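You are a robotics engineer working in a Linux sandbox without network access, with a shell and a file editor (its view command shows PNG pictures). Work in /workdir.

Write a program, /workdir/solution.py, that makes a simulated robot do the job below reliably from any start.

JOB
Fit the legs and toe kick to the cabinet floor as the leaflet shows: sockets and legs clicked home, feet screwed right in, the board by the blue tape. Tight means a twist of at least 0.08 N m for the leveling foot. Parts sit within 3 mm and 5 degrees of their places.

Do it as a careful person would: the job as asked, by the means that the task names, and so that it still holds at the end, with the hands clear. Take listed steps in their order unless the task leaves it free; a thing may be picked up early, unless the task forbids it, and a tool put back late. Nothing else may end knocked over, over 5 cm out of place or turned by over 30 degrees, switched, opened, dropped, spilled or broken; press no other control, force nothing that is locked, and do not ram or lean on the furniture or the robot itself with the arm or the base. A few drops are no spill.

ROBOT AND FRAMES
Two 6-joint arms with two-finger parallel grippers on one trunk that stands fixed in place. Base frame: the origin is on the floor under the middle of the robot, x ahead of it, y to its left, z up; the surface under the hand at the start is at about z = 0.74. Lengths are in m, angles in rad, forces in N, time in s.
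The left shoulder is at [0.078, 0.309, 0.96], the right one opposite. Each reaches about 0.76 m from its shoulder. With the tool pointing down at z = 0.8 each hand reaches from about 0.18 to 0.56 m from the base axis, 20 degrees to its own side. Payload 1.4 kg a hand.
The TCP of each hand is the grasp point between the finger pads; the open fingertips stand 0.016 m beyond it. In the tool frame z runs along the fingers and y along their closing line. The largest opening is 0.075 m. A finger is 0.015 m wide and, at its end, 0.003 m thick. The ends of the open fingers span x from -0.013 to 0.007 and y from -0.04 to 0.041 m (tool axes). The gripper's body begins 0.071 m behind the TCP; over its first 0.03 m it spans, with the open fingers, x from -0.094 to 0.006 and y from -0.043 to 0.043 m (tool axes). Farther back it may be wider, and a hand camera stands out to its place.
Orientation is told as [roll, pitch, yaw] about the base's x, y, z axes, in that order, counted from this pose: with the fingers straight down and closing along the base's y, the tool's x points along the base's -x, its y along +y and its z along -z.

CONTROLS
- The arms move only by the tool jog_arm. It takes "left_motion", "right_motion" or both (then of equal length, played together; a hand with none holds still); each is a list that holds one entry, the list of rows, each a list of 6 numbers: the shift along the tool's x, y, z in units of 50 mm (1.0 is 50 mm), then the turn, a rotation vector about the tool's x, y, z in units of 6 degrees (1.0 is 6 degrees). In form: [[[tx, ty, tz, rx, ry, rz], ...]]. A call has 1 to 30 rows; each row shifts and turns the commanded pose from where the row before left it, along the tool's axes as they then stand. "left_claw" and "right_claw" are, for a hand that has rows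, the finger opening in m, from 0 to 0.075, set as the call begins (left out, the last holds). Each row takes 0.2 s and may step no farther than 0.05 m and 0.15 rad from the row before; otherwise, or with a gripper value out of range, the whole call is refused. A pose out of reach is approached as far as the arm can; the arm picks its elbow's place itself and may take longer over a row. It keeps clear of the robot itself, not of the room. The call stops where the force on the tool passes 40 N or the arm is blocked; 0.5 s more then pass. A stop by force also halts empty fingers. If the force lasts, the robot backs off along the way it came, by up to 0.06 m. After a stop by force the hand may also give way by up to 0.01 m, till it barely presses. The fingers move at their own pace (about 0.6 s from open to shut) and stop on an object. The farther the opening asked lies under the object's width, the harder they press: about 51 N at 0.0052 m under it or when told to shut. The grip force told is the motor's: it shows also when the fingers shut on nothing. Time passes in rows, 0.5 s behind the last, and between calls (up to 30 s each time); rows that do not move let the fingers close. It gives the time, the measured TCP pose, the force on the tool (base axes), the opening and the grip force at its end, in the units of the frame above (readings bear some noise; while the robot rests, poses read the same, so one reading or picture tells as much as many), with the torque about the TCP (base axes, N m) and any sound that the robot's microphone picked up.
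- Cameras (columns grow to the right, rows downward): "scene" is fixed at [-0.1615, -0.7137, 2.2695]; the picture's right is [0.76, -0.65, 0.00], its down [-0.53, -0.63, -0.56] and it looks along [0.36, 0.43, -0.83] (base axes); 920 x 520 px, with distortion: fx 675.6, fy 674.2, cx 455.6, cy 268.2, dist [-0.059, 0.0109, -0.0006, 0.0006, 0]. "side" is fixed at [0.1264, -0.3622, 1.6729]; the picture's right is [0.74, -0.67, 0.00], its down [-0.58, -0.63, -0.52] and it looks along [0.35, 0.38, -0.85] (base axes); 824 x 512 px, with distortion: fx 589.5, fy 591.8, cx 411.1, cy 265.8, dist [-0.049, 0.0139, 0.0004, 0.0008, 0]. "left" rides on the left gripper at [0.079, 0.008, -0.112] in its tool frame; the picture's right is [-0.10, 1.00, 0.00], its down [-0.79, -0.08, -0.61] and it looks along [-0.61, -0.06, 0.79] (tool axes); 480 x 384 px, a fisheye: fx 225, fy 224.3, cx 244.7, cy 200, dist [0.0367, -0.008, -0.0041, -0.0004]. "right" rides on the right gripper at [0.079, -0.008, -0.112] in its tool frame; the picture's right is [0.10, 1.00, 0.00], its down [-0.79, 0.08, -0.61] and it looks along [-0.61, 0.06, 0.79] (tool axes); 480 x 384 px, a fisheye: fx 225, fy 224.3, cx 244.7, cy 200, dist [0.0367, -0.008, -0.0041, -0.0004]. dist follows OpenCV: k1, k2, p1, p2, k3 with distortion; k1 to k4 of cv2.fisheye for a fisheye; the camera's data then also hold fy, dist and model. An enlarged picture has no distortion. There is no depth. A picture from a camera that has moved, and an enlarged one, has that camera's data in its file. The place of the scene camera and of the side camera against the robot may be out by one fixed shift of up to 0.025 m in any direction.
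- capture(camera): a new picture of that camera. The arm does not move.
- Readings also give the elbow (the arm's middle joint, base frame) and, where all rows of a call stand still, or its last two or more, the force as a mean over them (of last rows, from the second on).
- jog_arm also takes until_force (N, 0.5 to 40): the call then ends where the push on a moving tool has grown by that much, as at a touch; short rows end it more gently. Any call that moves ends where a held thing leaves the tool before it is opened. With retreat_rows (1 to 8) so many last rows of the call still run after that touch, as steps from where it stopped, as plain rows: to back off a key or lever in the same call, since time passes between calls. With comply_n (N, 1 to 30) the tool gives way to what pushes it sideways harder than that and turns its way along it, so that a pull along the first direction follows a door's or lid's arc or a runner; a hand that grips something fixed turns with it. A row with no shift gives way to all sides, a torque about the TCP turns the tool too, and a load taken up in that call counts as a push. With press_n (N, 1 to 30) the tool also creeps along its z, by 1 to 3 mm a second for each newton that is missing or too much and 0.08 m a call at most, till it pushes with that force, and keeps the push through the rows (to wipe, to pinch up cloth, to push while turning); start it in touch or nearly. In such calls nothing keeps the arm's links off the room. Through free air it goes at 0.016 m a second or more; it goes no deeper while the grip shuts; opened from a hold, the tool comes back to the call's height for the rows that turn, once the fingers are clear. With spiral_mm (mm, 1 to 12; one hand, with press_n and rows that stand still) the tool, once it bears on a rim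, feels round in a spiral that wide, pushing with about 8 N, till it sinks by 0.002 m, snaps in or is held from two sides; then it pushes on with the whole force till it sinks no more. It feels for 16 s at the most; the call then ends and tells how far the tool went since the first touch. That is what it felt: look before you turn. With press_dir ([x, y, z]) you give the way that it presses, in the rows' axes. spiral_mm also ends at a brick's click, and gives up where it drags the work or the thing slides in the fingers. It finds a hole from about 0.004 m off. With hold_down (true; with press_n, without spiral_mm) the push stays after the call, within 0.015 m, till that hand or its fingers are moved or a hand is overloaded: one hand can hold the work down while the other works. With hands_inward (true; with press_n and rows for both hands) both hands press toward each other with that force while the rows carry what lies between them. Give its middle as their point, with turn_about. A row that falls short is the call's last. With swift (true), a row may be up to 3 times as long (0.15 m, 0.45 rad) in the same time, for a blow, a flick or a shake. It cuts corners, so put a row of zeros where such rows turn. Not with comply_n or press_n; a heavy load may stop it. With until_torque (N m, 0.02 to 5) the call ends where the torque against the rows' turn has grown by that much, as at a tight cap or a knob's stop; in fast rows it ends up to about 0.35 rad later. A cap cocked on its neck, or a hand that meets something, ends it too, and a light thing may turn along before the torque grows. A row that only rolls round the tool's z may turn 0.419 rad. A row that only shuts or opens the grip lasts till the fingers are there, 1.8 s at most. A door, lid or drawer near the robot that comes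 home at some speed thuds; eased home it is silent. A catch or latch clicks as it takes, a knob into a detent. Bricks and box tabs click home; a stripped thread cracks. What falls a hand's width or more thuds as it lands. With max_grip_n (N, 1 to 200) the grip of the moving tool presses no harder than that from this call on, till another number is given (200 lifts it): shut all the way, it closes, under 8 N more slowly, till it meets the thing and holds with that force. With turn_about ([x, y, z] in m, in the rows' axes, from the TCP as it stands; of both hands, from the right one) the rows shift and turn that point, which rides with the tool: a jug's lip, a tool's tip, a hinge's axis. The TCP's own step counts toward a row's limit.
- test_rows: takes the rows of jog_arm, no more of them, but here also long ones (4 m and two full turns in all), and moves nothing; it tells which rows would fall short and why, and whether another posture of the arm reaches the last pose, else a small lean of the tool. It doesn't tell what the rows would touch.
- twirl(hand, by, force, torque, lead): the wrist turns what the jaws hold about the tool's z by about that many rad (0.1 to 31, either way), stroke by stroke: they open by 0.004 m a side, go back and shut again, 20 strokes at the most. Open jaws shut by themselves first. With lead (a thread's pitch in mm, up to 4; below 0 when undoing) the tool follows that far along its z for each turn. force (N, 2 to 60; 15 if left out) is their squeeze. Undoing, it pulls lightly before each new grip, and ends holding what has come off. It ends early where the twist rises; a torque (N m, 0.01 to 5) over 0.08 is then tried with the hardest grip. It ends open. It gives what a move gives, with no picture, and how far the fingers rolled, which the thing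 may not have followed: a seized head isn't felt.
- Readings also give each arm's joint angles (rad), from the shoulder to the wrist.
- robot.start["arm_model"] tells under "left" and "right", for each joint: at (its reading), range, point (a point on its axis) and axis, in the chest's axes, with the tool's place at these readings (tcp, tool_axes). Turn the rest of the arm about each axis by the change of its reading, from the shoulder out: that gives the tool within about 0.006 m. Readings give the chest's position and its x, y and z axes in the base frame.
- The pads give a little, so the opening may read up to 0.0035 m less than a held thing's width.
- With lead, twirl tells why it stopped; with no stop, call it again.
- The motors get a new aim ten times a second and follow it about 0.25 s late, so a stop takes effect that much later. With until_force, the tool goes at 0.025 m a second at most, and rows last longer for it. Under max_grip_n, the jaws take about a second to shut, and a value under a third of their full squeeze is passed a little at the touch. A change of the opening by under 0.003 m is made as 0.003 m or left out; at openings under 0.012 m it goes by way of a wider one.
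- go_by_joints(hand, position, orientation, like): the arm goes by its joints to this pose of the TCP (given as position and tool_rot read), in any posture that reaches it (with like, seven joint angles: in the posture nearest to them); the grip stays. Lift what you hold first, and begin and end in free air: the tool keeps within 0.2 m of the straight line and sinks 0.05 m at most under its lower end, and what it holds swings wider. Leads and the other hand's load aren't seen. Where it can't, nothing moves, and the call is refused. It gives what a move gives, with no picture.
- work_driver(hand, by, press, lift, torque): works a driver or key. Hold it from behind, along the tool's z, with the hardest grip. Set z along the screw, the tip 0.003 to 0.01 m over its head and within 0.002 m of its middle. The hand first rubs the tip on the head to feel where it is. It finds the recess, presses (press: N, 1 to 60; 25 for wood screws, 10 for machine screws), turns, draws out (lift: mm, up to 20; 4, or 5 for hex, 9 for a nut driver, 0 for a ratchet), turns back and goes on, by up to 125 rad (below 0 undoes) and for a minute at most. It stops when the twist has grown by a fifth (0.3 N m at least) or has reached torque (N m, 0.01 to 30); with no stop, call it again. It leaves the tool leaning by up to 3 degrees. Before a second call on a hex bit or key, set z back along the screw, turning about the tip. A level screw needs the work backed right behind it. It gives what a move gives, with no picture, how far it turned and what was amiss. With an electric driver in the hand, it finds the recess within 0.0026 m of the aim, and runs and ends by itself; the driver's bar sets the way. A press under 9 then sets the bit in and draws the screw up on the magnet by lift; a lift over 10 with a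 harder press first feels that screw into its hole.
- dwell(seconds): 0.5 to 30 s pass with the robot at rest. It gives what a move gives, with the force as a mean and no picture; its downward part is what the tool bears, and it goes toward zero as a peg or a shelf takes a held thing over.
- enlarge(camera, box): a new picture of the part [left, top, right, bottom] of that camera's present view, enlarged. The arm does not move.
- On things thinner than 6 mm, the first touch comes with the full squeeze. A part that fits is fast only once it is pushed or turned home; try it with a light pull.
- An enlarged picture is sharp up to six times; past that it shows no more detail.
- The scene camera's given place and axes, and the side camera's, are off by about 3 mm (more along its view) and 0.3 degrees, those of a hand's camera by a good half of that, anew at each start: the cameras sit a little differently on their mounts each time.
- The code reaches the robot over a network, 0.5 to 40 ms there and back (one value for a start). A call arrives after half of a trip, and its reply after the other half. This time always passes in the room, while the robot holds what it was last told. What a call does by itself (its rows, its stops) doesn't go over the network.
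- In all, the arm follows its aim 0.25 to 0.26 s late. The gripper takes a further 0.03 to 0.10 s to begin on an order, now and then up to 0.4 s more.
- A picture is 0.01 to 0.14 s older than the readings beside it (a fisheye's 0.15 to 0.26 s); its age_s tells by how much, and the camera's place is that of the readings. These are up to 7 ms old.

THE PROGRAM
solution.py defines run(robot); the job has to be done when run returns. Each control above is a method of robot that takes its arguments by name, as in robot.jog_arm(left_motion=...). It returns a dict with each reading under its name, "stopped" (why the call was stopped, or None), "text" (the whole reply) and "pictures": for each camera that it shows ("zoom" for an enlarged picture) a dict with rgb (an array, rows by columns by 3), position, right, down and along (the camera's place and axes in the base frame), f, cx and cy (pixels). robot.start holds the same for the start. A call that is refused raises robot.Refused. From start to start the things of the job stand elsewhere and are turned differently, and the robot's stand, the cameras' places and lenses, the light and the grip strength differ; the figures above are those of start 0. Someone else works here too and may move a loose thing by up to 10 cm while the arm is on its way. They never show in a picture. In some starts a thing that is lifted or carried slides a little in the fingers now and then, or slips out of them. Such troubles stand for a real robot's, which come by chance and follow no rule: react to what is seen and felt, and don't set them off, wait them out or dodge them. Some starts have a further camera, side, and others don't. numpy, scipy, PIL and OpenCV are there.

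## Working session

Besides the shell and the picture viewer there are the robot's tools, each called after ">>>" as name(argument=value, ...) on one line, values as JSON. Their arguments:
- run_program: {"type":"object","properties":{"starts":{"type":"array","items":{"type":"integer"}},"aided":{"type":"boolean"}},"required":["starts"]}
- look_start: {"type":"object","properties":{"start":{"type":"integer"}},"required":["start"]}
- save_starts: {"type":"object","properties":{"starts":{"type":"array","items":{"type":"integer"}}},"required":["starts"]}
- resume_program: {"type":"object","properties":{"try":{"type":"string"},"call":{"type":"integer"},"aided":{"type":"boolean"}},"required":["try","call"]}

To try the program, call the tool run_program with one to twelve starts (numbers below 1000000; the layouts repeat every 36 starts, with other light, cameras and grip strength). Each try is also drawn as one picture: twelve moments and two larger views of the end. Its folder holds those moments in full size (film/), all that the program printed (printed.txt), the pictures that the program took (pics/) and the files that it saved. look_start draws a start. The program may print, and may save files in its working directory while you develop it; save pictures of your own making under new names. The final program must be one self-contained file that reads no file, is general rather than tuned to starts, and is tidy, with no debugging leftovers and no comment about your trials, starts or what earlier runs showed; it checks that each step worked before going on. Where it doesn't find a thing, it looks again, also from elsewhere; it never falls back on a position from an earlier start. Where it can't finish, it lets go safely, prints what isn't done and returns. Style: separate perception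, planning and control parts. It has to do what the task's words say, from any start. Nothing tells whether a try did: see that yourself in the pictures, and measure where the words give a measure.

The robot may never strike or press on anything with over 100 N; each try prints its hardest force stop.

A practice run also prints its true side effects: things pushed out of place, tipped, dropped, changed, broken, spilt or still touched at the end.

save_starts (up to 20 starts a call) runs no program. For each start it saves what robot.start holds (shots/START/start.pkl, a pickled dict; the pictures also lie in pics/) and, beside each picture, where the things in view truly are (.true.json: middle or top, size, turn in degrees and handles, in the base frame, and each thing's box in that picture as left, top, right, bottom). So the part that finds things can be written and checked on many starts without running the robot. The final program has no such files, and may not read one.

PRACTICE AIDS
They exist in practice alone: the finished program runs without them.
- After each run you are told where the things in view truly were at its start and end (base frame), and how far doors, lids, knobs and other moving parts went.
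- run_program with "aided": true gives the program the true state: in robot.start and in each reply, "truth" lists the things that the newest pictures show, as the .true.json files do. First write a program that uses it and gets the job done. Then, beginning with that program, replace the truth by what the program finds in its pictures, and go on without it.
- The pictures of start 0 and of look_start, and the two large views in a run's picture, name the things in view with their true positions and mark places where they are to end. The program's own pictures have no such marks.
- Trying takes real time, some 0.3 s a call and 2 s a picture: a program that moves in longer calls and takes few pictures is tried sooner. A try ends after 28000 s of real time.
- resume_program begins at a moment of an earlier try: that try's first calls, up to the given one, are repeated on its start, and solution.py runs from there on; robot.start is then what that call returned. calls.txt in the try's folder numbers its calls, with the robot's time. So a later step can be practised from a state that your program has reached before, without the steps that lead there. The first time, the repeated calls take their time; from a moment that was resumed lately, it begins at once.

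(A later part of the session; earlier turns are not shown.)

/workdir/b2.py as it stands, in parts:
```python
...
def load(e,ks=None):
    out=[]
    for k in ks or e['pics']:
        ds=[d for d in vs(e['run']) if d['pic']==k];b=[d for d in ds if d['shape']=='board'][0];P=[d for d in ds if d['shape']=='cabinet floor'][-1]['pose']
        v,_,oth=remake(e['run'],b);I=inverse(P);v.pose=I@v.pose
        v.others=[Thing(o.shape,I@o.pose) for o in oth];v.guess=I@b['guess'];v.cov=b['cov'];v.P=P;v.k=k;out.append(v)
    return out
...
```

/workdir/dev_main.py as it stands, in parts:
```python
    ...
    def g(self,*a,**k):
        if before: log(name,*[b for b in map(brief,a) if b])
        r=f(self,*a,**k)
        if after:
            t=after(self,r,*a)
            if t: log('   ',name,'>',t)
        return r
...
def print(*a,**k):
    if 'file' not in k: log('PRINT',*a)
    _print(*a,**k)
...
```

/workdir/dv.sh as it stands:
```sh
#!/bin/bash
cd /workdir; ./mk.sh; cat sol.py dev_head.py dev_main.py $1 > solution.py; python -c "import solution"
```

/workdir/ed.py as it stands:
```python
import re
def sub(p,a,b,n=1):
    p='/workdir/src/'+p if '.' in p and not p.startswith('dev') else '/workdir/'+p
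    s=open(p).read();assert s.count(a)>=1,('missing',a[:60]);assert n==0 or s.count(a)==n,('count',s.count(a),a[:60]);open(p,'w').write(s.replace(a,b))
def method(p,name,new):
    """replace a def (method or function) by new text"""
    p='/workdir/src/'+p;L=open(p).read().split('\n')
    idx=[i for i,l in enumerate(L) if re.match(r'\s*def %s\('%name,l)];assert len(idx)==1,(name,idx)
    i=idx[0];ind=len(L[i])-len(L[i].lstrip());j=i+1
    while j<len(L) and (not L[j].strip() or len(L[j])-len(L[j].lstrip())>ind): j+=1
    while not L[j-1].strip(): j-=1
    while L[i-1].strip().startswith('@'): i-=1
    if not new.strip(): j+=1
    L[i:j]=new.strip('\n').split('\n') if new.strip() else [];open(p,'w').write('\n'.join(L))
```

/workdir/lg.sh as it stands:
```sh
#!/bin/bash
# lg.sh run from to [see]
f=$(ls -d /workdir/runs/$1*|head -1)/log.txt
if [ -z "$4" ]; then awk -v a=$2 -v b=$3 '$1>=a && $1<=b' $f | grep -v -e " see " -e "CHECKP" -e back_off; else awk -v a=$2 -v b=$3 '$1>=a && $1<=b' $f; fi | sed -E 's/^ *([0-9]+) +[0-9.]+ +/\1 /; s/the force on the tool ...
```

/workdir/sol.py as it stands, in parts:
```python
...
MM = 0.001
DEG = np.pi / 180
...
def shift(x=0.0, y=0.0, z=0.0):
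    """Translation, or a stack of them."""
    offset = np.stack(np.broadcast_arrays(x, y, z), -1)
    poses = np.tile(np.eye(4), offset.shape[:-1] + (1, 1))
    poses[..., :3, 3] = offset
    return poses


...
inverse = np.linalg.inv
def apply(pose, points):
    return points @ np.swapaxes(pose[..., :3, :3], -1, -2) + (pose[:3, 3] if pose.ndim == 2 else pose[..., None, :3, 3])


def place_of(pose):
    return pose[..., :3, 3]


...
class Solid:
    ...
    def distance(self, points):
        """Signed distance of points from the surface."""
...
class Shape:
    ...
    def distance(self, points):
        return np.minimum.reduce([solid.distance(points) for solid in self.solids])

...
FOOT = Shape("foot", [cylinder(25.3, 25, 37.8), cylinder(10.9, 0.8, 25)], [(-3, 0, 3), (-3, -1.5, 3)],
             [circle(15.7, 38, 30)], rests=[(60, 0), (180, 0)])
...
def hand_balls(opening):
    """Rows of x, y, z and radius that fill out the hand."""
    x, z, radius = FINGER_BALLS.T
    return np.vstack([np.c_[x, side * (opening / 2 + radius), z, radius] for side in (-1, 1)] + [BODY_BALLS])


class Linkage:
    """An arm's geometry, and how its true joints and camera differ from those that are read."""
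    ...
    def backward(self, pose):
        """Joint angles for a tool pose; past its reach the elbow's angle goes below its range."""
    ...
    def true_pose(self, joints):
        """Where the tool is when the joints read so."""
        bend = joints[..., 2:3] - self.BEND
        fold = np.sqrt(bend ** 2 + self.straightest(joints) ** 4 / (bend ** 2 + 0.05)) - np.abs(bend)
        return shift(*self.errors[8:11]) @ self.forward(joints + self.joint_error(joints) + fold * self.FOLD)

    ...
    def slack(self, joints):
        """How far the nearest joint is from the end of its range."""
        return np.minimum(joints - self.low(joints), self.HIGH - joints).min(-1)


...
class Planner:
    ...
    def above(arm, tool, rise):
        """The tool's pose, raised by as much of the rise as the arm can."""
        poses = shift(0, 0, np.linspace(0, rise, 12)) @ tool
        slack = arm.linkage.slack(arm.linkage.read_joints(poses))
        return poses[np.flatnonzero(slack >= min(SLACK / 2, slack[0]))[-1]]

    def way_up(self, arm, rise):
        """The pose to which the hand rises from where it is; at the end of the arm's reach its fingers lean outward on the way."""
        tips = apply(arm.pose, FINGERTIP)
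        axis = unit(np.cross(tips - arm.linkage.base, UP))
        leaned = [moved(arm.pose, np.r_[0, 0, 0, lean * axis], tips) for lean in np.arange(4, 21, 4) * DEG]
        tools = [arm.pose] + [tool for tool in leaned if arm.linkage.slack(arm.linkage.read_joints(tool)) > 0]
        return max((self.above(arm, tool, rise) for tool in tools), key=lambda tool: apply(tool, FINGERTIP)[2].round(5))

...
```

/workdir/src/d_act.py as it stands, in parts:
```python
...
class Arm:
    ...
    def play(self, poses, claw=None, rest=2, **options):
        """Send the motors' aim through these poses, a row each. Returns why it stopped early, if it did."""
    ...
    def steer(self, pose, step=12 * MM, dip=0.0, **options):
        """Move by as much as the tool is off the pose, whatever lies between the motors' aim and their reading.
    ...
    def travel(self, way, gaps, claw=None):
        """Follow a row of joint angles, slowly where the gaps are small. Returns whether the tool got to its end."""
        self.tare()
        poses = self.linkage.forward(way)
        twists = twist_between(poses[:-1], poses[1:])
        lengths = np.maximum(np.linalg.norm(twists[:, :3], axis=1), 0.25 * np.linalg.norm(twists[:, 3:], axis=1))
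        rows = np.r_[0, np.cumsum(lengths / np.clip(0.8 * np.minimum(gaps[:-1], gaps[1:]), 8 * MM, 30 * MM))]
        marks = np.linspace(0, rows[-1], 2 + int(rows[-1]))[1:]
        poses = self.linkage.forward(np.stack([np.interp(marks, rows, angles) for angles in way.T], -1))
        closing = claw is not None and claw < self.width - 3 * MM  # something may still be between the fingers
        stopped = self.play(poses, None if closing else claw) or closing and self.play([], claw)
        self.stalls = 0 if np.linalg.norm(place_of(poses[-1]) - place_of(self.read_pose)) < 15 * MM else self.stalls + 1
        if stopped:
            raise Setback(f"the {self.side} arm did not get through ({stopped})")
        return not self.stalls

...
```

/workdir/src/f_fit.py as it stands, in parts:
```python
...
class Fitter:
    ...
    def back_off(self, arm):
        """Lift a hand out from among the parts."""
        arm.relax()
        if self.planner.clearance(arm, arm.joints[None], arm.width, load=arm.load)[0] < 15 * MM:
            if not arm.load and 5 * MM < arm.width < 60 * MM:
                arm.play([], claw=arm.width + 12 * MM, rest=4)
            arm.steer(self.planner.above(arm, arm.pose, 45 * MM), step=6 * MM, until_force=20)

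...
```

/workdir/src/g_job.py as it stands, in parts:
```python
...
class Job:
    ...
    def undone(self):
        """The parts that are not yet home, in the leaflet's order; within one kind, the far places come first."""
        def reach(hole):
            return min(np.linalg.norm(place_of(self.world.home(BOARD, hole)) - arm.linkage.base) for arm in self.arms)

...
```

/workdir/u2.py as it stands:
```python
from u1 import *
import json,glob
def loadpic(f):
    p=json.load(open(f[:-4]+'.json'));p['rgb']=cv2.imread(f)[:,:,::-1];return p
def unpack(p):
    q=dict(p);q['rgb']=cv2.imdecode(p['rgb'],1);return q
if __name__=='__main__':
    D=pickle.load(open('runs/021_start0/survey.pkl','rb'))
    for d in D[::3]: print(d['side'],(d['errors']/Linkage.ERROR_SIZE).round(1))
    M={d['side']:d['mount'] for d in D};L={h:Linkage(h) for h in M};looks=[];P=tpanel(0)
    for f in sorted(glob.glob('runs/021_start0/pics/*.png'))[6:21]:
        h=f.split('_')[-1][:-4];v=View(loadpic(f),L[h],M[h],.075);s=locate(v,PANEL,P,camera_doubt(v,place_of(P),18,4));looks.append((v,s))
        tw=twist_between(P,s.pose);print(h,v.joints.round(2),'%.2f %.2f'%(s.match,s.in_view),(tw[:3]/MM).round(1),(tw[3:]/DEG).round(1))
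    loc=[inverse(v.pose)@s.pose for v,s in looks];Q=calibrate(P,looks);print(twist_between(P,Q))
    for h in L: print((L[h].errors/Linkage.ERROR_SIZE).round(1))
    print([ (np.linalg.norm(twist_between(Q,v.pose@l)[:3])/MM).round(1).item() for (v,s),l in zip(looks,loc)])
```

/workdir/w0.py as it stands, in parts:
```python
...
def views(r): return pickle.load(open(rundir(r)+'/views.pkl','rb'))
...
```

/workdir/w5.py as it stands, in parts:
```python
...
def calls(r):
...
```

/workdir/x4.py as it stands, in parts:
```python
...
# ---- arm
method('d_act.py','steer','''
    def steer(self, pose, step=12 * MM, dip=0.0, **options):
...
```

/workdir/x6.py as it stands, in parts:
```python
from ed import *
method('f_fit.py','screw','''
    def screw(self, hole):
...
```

>>> run_program(starts=[43,129,136,108,59,60], aided=true)

```text
start 43: the program ran to its end; ended at 262 s after 155 calls; force stops 0; side effects: none; picture: runs/057_start43/film.png
truly, at the start (base frame, m): cabinet floor middle [0.379, 0.38, 0.749], turned -44.0 degrees; toe kick clip middle [0.576, 0.111, 0.755], turned 66.0 degrees; toe kick clip middle [0.765, 0.227, 0.755], turned 27.0 degrees; toe kick board middle [0.506, 0.563, 0.784], turned -39.0 degrees; leg socket middle [0.095, 0.502, 0.763], turned -45.0 degrees; cabinet leg middle [-0.008, 0.547, 0.756], turned 7.0 degrees; leveling foot middle [0.51, 0.047, 0.759], turned -8.0 degrees; leg socket middle [0.155, 0.563, 0.763], turned -45.0 degrees; cabinet leg middle [0.065, 0.614, 0.756], turned -96.0 degrees; leveling foot middle [0.689, 0.085, 0.759], turned -14.0 degrees; leg socket middle [0.215, 0.623, 0.763], turned -45.0 degrees; cabinet leg middle [0.127, 0.66, 0.756], turned 29.0 degrees; leveling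 foot middle [0.594, 0.244, 0.759], turned -45.0 degrees; leg socket middle [0.275, 0.683, 0.763], turned -45.0 degrees; cabinet leg middle [0.222, 0.736, 0.756], turned 74.0 degrees; leveling foot middle [0.625, 0.01, 0.759], turned 39.0 degrees
truly, at the end (base frame, m): cabinet floor middle [0.379, 0.38, 0.749], turned -44.0 degrees; toe kick clip middle [0.576, 0.111, 0.755], turned 66.0 degrees; toe kick clip middle [0.658, 0.233, 0.751], turned 128.0 degrees; toe kick board middle [0.506, 0.563, 0.784], turned -39.0 degrees; leg socket middle [0.095, 0.502, 0.763], turned -45.0 degrees; cabinet leg middle [-0.008, 0.547, 0.756], turned 7.0 degrees; leveling foot middle [0.51, 0.047, 0.759], turned -8.0 degrees; leg socket middle [0.155, 0.563, 0.763], turned -45.0 degrees; cabinet leg middle [0.065, 0.614, 0.756], turned -96.0 degrees; leveling foot middle [0.689, 0.085, 0.759], turned -14.0 degrees; leg socket middle [0.215, 0.623, 0.763], turned -45.0 degrees; cabinet leg middle [0.127, 0.66, 0.756], turned 29.0 degrees; leveling foot middle [0.593, 0.244, 0.759], turned -45.0 degrees; leg socket middle [0.275, 0.683, 0.763], turned -45.0 degrees; cabinet leg middle [0.222, 0.736, 0.756], turned 74.0 degrees; leveling foot middle [0.625, 0.01, 0.759], turned 39.0 degrees
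clip l p60 d35 [765.0 227.0 755.0]t0 -> [752.0 228.0 755.0]t0
clip l p54 d35 [752.0 228.0 755.0]t0 -> [736.0 230.0 755.0]t0
clip l p48 d55 [736.0 230.0 755.0]t0 -> [683.0 233.0 763.0]t86
clip l p40 d80 [680.0 232.0 762.0]t90 -> [658.0 233.0 751.0]t167
t 262 n 155 fitted 0

start 129: the program ran to its end; ended at 320 s after 212 calls; force stops 0; side effects: none; picture: runs/057_start129/film.png
truly, at the start (base frame, m): cabinet floor middle [0.474, 0.074, 0.749], turned -94.0 degrees; toe kick clip middle [0.539, -0.381, 0.755], turned 81.0 degrees; toe kick clip middle [0.761, -0.188, 0.755], turned 15.0 degrees; toe kick board middle [0.668, 0.07, 0.784], turned -90.0 degrees; leg socket middle [0.372, 0.391, 0.762], turned 47.0 degrees; cabinet leg middle [0.391, 0.466, 0.756], turned -110.0 degrees; leveling foot middle [0.372, -0.198, 0.759], turned -90.0 degrees; leg socket middle [0.458, 0.338, 0.763], turned -90.0 degrees; cabinet leg middle [0.453, 0.401, 0.78], turned -93.0 degrees; leveling foot middle [0.457, -0.198, 0.759], turned -90.0 degrees; leg socket middle [0.538, 0.379, 0.761], turned 66.0 degrees; cabinet leg middle [0.486, 0.468, 0.756], turned 16.0 degrees; leveling foot middle [0.385, -0.279, 0.759], turned -120.0 degrees; leg socket middle [0.628, 0.338, 0.763], turned -90.0 degrees; cabinet leg middle [0.625, 0.441, 0.756], turned -10.0 degrees; leveling foot middle [0.574, -0.233, 0.759], turned -171.0 degrees
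truly, at the end (base frame, m): cabinet floor middle [0.474, 0.074, 0.749], turned -94.0 degrees; toe kick clip middle [0.539, -0.381, 0.755], turned 81.0 degrees; toe kick clip middle [0.67, -0.222, 0.755], turned 8.0 degrees; toe kick board middle [0.668, 0.07, 0.784], turned -90.0 degrees; leg socket middle [0.372, 0.391, 0.762], turned 47.0 degrees; cabinet leg middle [0.391, 0.466, 0.756], turned -110.0 degrees; leveling foot middle [0.372, -0.198, 0.759], turned -90.0 degrees; leg socket middle [0.458, 0.338, 0.763], turned -90.0 degrees; cabinet leg middle [0.453, 0.401, 0.78], turned -93.0 degrees; leveling foot middle [0.457, -0.198, 0.759], turned -90.0 degrees; leg socket middle [0.538, 0.379, 0.761], turned 66.0 degrees; cabinet leg middle [0.486, 0.468, 0.756], turned 16.0 degrees; leveling foot middle [0.385, -0.279, 0.759], turned -120.0 degrees; leg socket middle [0.628, 0.338, 0.763], turned -90.0 degrees; cabinet leg middle [0.625, 0.441, 0.756], turned -10.0 degrees; leveling foot middle [0.574, -0.233, 0.759], turned -171.0 degrees
clip r p54 d35 [761.0 -188.0 755.0]t0 -> [732.0 -192.0 755.0]t0
clip r p48 d80 [732.0 -192.0 755.0]t0 -> [670.0 -222.0 755.0]t0
t 313 n 212 fitted 0

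start 136: the program ran to its end; ended at 250 s after 144 calls; force stops 0; side effects: none; picture: runs/057_start136/film.png
truly, at the start (base frame, m): cabinet floor middle [0.483, 0.116, 0.749], turned -89.0 degrees; toe kick clip middle [0.775, -0.149, 0.755], turned -93.0 degrees; toe kick clip middle [0.739, -0.233, 0.755], turned -72.0 degrees; toe kick board middle [0.668, 0.12, 0.784], turned -90.0 degrees; leg socket middle [0.366, 0.426, 0.762], turned 25.0 degrees; cabinet leg middle [0.435, 0.524, 0.756], turned -6.0 degrees; leveling foot middle [0.363, -0.341, 0.759], turned 161.0 degrees; leg socket middle [0.458, 0.388, 0.763], turned -90.0 degrees; cabinet leg middle [0.521, 0.493, 0.78], turned -105.0 degrees; leveling foot middle [0.372, -0.147, 0.759], turned -26.0 degrees; leg socket middle [0.543, 0.388, 0.763], turned -90.0 degrees; cabinet leg middle [0.654, 0.468, 0.756], turned -106.0 degrees; leveling foot middle [0.522, -0.196, 0.759], turned 57.0 degrees; leg socket middle [0.628, 0.388, 0.763], turned -90.0 degrees; cabinet leg middle [0.726, 0.464, 0.756], turned -34.0 degrees; leveling foot middle [0.479, -0.282, 0.759], turned 62.0 degrees
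truly, at the end (base frame, m): cabinet floor middle [0.483, 0.116, 0.749], turned -89.0 degrees; toe kick clip middle [0.744, -0.154, 0.755], turned -91.0 degrees; toe kick clip middle [0.739, -0.233, 0.755], turned -72.0 degrees; toe kick board middle [0.668, 0.12, 0.784], turned -90.0 degrees; leg socket middle [0.366, 0.426, 0.762], turned 25.0 degrees; cabinet leg middle [0.435, 0.524, 0.756], turned -6.0 degrees; leveling foot middle [0.363, -0.341, 0.759], turned 161.0 degrees; leg socket middle [0.458, 0.388, 0.763], turned -90.0 degrees; cabinet leg middle [0.521, 0.493, 0.78], turned -105.0 degrees; leveling foot middle [0.372, -0.147, 0.759], turned -26.0 degrees; leg socket middle [0.542, 0.388, 0.763], turned -90.0 degrees; cabinet leg middle [0.559, 0.427, 0.756], turned -100.0 degrees; leveling foot middle [0.522, -0.196, 0.759], turned 57.0 degrees; leg socket middle [0.626, 0.387, 0.763], turned -80.0 degrees; cabinet leg middle [0.696, 0.46, 0.756], turned -33.0 degrees; leveling foot middle [0.479, -0.282, 0.759], turned 62.0 degrees
leg l p40 d80 [654.0 468.0 756.0]t90 -> [559.0 427.0 756.0]t90
clip r p60 d55 [775.0 -149.0 755.0]t0 -> [744.0 -154.0 755.0]t0
leg l p54 d35 [726.0 464.0 756.0]t90 -> [696.0 460.0 756.0]t90
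t 250 n 144 fitted 0

start 108: the program ran to its end; ended at 271 s after 158 calls; force stops 0; side effects: none; picture: runs/057_start108/film.png
truly, at the start (base frame, m): cabinet floor middle [0.462, 0.115, 0.749], turned -92.0 degrees; toe kick clip middle [0.339, -0.234, 0.755], turned -5.0 degrees; toe kick clip middle [0.486, -0.354, 0.755], turned -69.0 degrees; toe kick board middle [0.667, 0.138, 0.784], turned -90.0 degrees; leg socket middle [0.335, 0.395, 0.762], turned -5.0 degrees; cabinet leg middle [0.333, 0.48, 0.756], turned -140.0 degrees; leveling foot middle [0.372, -0.148, 0.759], turned -90.0 degrees; leg socket middle [0.423, 0.428, 0.762], turned -38.0 degrees; cabinet leg middle [0.468, 0.498, 0.756], turned -87.0 degrees; leveling foot middle [0.449, -0.243, 0.759], turned -54.0 degrees; leg socket middle [0.543, 0.388, 0.763], turned -90.0 degrees; cabinet leg middle [0.533, 0.456, 0.78], turned -89.0 degrees; leveling foot middle [0.754, -0.201, 0.759], turned 2.0 degrees; leg socket middle [0.628, 0.388, 0.763], turned -90.0 degrees; cabinet leg middle [0.673, 0.517, 0.756], turned 126.0 degrees; leveling foot middle [0.597, -0.247, 0.759], turned -173.0 degrees
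truly, at the end (base frame, m): cabinet floor middle [0.462, 0.115, 0.749], turned -92.0 degrees; toe kick clip middle [0.339, -0.234, 0.755], turned -5.0 degrees; toe kick clip middle [0.486, -0.354, 0.755], turned -69.0 degrees; toe kick board middle [0.667, 0.138, 0.784], turned -90.0 degrees; leg socket middle [0.335, 0.395, 0.762], turned -5.0 degrees; cabinet leg middle [0.333, 0.48, 0.756], turned -140.0 degrees; leveling foot middle [0.372, -0.148, 0.759], turned -90.0 degrees; leg socket middle [0.423, 0.428, 0.762], turned -38.0 degrees; cabinet leg middle [0.468, 0.498, 0.756], turned -87.0 degrees; leveling foot middle [0.449, -0.243, 0.759], turned -54.0 degrees; leg socket middle [0.543, 0.388, 0.763], turned -90.0 degrees; cabinet leg middle [0.533, 0.456, 0.78], turned -89.0 degrees; leveling foot middle [0.744, -0.202, 0.758], turned -9.0 degrees; leg socket middle [0.628, 0.388, 0.763], turned -90.0 degrees; cabinet leg middle [0.635, 0.488, 0.756], turned -118.0 degrees; leveling foot middle [0.597, -0.247, 0.759], turned -173.0 degrees
leg l p40 d80 [673.0 517.0 756.0]t90 -> [635.0 488.0 756.0]t90
Setback: a foot lies otherwise than it seemed.
foot r p66 d80 [773.0 -197.0 758.0]t57 -> [753.0 -201.0 759.0]t0
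foot r p48 d80 [753.0 -201.0 759.0]t0 -> [744.0 -202.0 758.0]t58
t 270 n 158 fitted 0

start 59: the program ran to its end; ended at 278 s after 172 calls; force stops 0; side effects: none; picture: runs/057_start59/film.png
truly, at the start (base frame, m): cabinet floor middle [0.471, 0.154, 0.749], turned -94.0 degrees; toe kick clip middle [0.437, -0.21, 0.755], turned -74.0 degrees; toe kick clip middle [0.681, -0.178, 0.755], turned 115.0 degrees; toe kick board middle [0.693, 0.147, 0.784], turned -90.0 degrees; leg socket middle [0.323, 0.435, 0.761], turned -56.0 degrees; cabinet leg middle [0.333, 0.523, 0.756], turned -25.0 degrees; leveling foot middle [0.341, -0.184, 0.759], turned -39.0 degrees; leg socket middle [0.458, 0.438, 0.763], turned -90.0 degrees; cabinet leg middle [0.46, 0.527, 0.756], turned -167.0 degrees; leveling foot middle [0.532, -0.172, 0.759], turned -103.0 degrees; leg socket middle [0.543, 0.438, 0.763], turned -90.0 degrees; cabinet leg middle [0.57, 0.505, 0.756], turned 130.0 degrees; leveling foot middle [0.502, -0.288, 0.759], turned 97.0 degrees; leg socket middle [0.628, 0.438, 0.763], turned -90.0 degrees; cabinet leg middle [0.758, 0.496, 0.756], turned 148.0 degrees; leveling foot middle [0.657, -0.267, 0.759], turned -19.0 degrees
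truly, at the end (base frame, m): cabinet floor middle [0.471, 0.154, 0.749], turned -94.0 degrees; toe kick clip middle [0.437, -0.21, 0.755], turned -74.0 degrees; toe kick clip middle [0.681, -0.178, 0.755], turned 115.0 degrees; toe kick board middle [0.693, 0.147, 0.784], turned -90.0 degrees; leg socket middle [0.323, 0.435, 0.761], turned -56.0 degrees; cabinet leg middle [0.333, 0.523, 0.756], turned -25.0 degrees; leveling foot middle [0.341, -0.184, 0.759], turned -39.0 degrees; leg socket middle [0.458, 0.438, 0.763], turned -90.0 degrees; cabinet leg middle [0.46, 0.527, 0.756], turned -167.0 degrees; leveling foot middle [0.532, -0.172, 0.759], turned -103.0 degrees; leg socket middle [0.543, 0.438, 0.763], turned -90.0 degrees; cabinet leg middle [0.57, 0.505, 0.756], turned 130.0 degrees; leveling foot middle [0.502, -0.288, 0.759], turned 97.0 degrees; leg socket middle [0.628, 0.438, 0.763], turned -90.0 degrees; cabinet leg middle [0.682, 0.37, 0.756], turned 85.0 degrees; leveling foot middle [0.657, -0.267, 0.759], turned -19.0 degrees
leg l p66 d35 [758.0 496.0 756.0]t90 -> [731.0 486.0 756.0]t90
leg l p54 d35 [731.0 486.0 756.0]t90 -> [719.0 453.0 756.0]t90
leg l p48 d55 [719.0 453.0 756.0]t90 -> [708.0 449.0 756.0]t90
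Setback: a leg is not where it was.
leg l p48 d80 [698.0 407.0 756.0]t90 -> [682.0 370.0 756.0]t90
t 278 n 172 fitted 0

start 60: the program ran to its end; ended at 122 s after 75 calls; force stops 0; side effects: none; picture: runs/057_start60/film.png
truly, at the start (base frame, m): cabinet floor middle [0.438, 0.051, 0.749], turned -90.0 degrees; toe kick clip middle [0.424, -0.394, 0.755], turned -23.0 degrees; toe kick clip middle [0.6, -0.33, 0.755], turned 86.0 degrees; toe kick board middle [0.618, 0.07, 0.784], turned -90.0 degrees; leg socket middle [0.331, 0.375, 0.762], turned 162.0 degrees; cabinet leg middle [0.382, 0.482, 0.756], turned -12.0 degrees; leveling foot middle [0.278, -0.226, 0.759], turned -123.0 degrees; leg socket middle [0.408, 0.338, 0.763], turned -90.0 degrees; cabinet leg middle [0.421, 0.412, 0.756], turned -179.0 degrees; leveling foot middle [0.33, -0.364, 0.759], turned 105.0 degrees; leg socket middle [0.493, 0.338, 0.763], turned -90.0 degrees; cabinet leg middle [0.522, 0.478, 0.756], turned 12.0 degrees; leveling foot middle [0.492, -0.198, 0.759], turned -90.0 degrees; leg socket middle [0.578, 0.338, 0.763], turned -90.0 degrees; cabinet leg middle [0.552, 0.413, 0.756], turned 17.0 degrees; leveling foot middle [0.713, -0.169, 0.759], turned 73.0 degrees
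truly, at the end (base frame, m): cabinet floor middle [0.438, 0.051, 0.749], turned -90.0 degrees; toe kick clip middle [0.424, -0.394, 0.755], turned -23.0 degrees; toe kick clip middle [0.6, -0.33, 0.755], turned 86.0 degrees; toe kick board middle [0.618, 0.07, 0.784], turned -90.0 degrees; leg socket middle [0.331, 0.375, 0.762], turned 162.0 degrees; cabinet leg middle [0.382, 0.482, 0.756], turned -12.0 degrees; leveling foot middle [0.278, -0.226, 0.759], turned -123.0 degrees; leg socket middle [0.408, 0.338, 0.763], turned -90.0 degrees; cabinet leg middle [0.421, 0.412, 0.756], turned -179.0 degrees; leveling foot middle [0.33, -0.364, 0.759], turned 105.0 degrees; leg socket middle [0.493, 0.338, 0.763], turned -90.0 degrees; cabinet leg middle [0.522, 0.478, 0.756], turned 12.0 degrees; leveling foot middle [0.492, -0.198, 0.759], turned -90.0 degrees; leg socket middle [0.578, 0.338, 0.763], turned -90.0 degrees; cabinet leg middle [0.552, 0.413, 0.756], turned 17.0 degrees; leveling foot middle [0.713, -0.169, 0.759], turned 73.0 degrees
t 122 n 75 fitted 0
```

```bash
cd /workdir; ./lg.sh 057_start108 95 140 1; ./lg.sh 057_start43 105 135 1;  ./lg.sh 057_start129 0 130 | head -30
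```

```text
98 CHECKPOINT rake
98 rake foot@[755.3 -204.9 758.5]/1 right
103 see #59 foot m0.23 d0.23 v0.88 [9.6 -2.6 2.3][0.1 -0.2 -0.2]
103 PRINT Setback: a foot lies otherwise than it seemed.
103 back_off left
105 back_off right
107 check_panel
111 see #60 panel m1.00 d1.00 v0.97 [-1.0 0.1 0.2][-0.1 0.0 0.1]
111 check_panel > [463.7 113.3 758.2]-91.3
111 find_missing
112 CHECKPOINT rake
112 rake foot@[774.8 -197.9 758.7]/59 right
116 see #62 foot m0.76 d0.76 v1.00 [-2.2 -2.0 2.0][0.1 -0.1 -0.1]
118 see #63 foot m0.80 d0.70 v0.72 [0.9 1.1 -0.6][0.0 -0.3 0.3]
120 see #64 foot m0.81 d0.72 v0.74 [-0.7 2.8 0.1][0.2 -0.3 0.2]
122 see #65 foot m0.78 d0.77 v0.75 [-0.2 0.0 -0.3][0.0 -0.2 0.1]
122 close_in > [1.0 0.4 1.1][-0.1 0.1 0.1]
130 PRINT foot r p66 d80 [773.0 -197.0 758.0]t57 -> [753.0 -201.0 759.0]t0
130 find_missing
135 CHECKPOINT rake
135 rake foot@[755.1 -204.6 759.8]/1 right
138 see #71 foot m0.87 d0.87 v0.95 [0.1 1.0 1.0][-0.2 -0.1 -0.0]
140 see #72 foot m0.84 d0.84 v0.69 [0.9 2.3 -0.9][-0.0 0.1 0.2]
106 see #58 clip m0.89 d0.74 v0.87 [0.2 1.6 -0.0][-0.0 -0.0 0.1]
106 close_in > [0.1 -0.8 1.4][-0.0 -0.1 -0.1]
114 PRINT clip l p54 d35 [752.0 228.0 755.0]t0 -> [736.0 230.0 755.0]t0
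114 find_missing
118 CHECKPOINT rake
118 rake clip@[740.5 229.6 756.7]/0 left
121 see #63 clip m0.92 d0.80 v1.00 [-0.9 -2.2 0.2][-0.0 0.0 -0.3]
123 see #64 clip m0.90 d0.71 v0.83 [-0.2 -0.9 0.1][-0.2 -0.0 -0.1]
125 see #65 clip m0.91 d0.72 v0.89 [0.2 1.7 -0.4][0.0 -0.0 0.1]
127 see #66 clip m0.93 d0.73 v0.85 [0.2 0.9 -0.0][-0.0 0.0 0.1]
127 close_in > [-1.3 -0.9 -0.6][0.1 0.1 -0.1]
135 PRINT clip l p48 d55 [736.0 230.0 755.0]t0 -> [683.0 233.0 763.0]t86
135 find_missing
2 find_panel
38 find_board
41 find_board > [-10.5 193.7 -18.2][0.1 0.0 4.3] T:board[-9.5 193.8 26.0] t0 y4
75 find_missing
75 board@[673.2 74.0 783.8]/0 True
75 socket@[458.2 342.4 760.3]/0 True
75 socket@[372.6 395.9 759.8]/0 True
75 socket@[538.5 382.9 758.7]/32 True
75 leg@[454.1 405.8 778.6]/0 True
75 leg@[626.3 445.8 754.0]/90 True
75 leg@[392.1 471.5 753.8]/90 False
75 leg@[487.8 473.4 753.6]/90 True
75 socket@[628.4 342.2 759.9]/0 True
75 foot@[573.6 -232.8 757.6]/0 True
75 foot@[385.8 -278.0 758.0]/0 True
75 foot@[457.5 -197.9 758.1]/0 True
75 foot@[373.2 -197.8 757.6]/0 True
75 clip@[550.2 -382.1 755.5]/0 True
75 clip@[764.8 -199.2 753.4]/0 True
75 find_missing
76 rake clip@[764.8 -199.2 753.4]/0 right
85 close_in > [-1.3 0.3 -0.0][0.2 -0.1 0.1]
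93 PRINT clip r p54 d35 [761.0 -188.0 755.0]t0 -> [732.0 -192.0 755.0]t0
93 find_missing
97 rake clip@[737.2 -202.7 754.5]/0 right
104 close_in > [0.2 1.5 -0.4][0.0 0.1 0.1]
112 PRINT clip r p48 d80 [732.0 -192.0 755.0]t0 -> [670.0 -222.0 755.0]t0
112 find_missing
```

```bash
cd /workdir && ls runs/057_start108/film; sed -n 95,106p runs/057_start108/calls.txt | cut -c1-200; python w0.py 057_start108 "[59,62,65,71]" 4 420
```

```text
00_0s.png
01_18s.png
02_38s.png
03_62s.png
04_83s.png
05_106s.png
06_138s.png
07_166s.png
08_183s.png
09_214s.png
10_239s.png
11_271s.png
95 171.0 s jog_arm
96 171.0 s capture
97 171.0 s enlarge
98 173.1 s capture
99 176.4 s jog_arm
100 183.0 s jog_arm
101 184.0 s jog_arm
102 185.7 s jog_arm
103 185.7 s enlarge
104 187.2 s jog_arm
105 187.9 s jog_arm
106 188.6 s jog_arm
```

View /workdir/v/a.png

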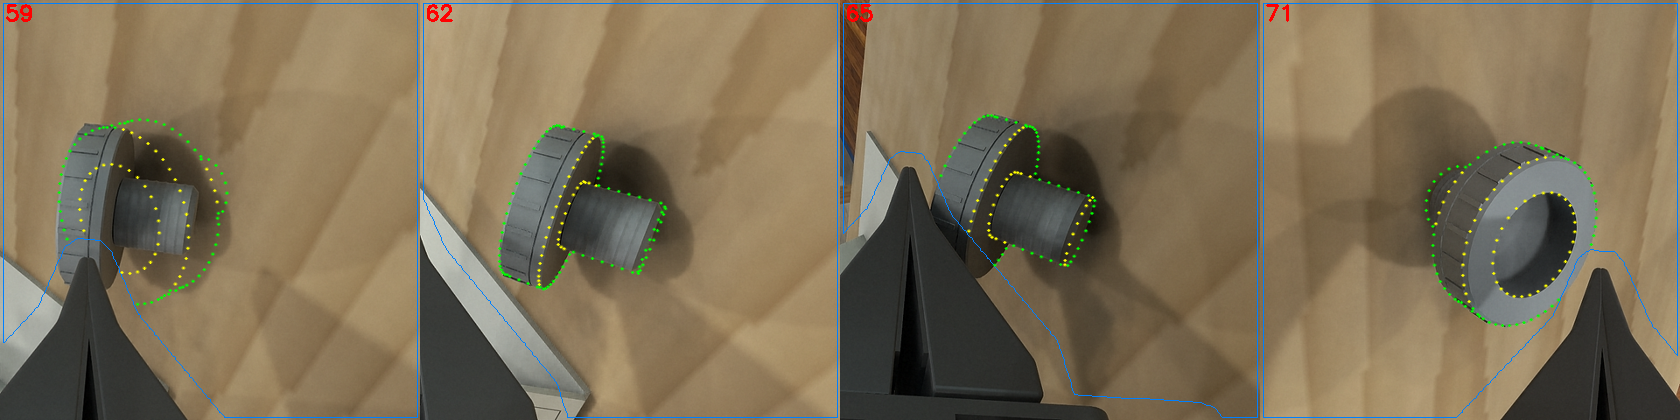

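```bash
cd /workdir && cat > c5.py <<'E'
from w0 import *
C=pickle.load(open('runs/057_start108/calls.pkl','rb'));V=views('057_start108');d=[d for d in V if d['pic']==59][0];L=Linkage('right');L.errors=d['errors']
foot=shift(.7553,-.2049,.74)
for n,side,aim,k,r,fn in C:
    if 99<=n<=102 and side=='right':
        T=aim.copy();out=[]
        for row in k['right_motion'][0]:
            S=shift(*np.array(row[:3])*.05);S[:3,:3]=Rotation.from_rotvec(np.array(row[3:])*6*DEG).as_matrix();T=T@S
            q=L.backward(T);P=L.true_pose(q);b=hand_balls(.075 if n<102 else 0);g=FOOT.distance(apply(inverse(foot)@P,b[:,:3]))-b[:,3];out.append('%.0f'%(g.min()/MM))
        print(n,fn,k.get('right_claw'),out[-14:],'slack %.2f'%L.slack(q),q.round(2),(place_of(T)-r['right_position']).round(4),(place_of(P)/MM).round())
E
python c5.py
```

```text
100 travel None ['253', '227', '201', '177', '153', '132', '113', '99', '74', '44', '22', '11', '4', '0'] slack 0.33 [ 0.2   1.3   0.75  0.29  1.58 -1.43] [ 0.0015 -0.0014 -0.0014] [ 744. -206.  812.]
101 travel None ['0', '0'] slack 0.33 [ 0.2   1.3   0.75  0.29  1.58 -1.43] [ 0.0013 -0.0013 -0.0013] [ 744. -206.  812.]
102 travel 0.0 ['22', '22', '22'] slack 0.33 [ 0.2   1.3   0.75  0.29  1.58 -1.43] [ 0.0011 -0.0017 -0.0006] [ 744. -206.  812.]
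```

```bash
cd /workdir && python - <<'E'
from ed import *
sub('d_act.py',"""        closing = claw is not None and claw < self.width - 3 * MM  # something may still be between the fingers
        stopped = self.play(poses, None if closing else claw) or closing and self.play([], claw)
""","""        roomy = np.minimum(np.interp(marks, rows, gaps), 35 * MM).argmax()  # before that, something may be between the fingers
        first = roomy if claw is not None and claw < self.width - 3 * MM else 0
        stopped = first and self.play(poses[:first], rest=0) or self.play(poses[first:], claw)
""")
sub('f_fit.py',"arm.steer(self.planner.above(arm, arm.pose, 45 * MM), step=6 * MM, until_force=20)","arm.steer(self.planner.way_up(arm, 45 * MM), step=6 * MM, until_force=20)")
E
sed -i 's/def reach/def reach/' src/g_job.py; ./dv.sh dev_1.py; cp -r src src_bak14; OMP_NUM_THREADS=1 python mock.py "[2]"
```

```text
2 fit 15 n542 t1184 Bl x0 p20 sk2 ln0 55s
```

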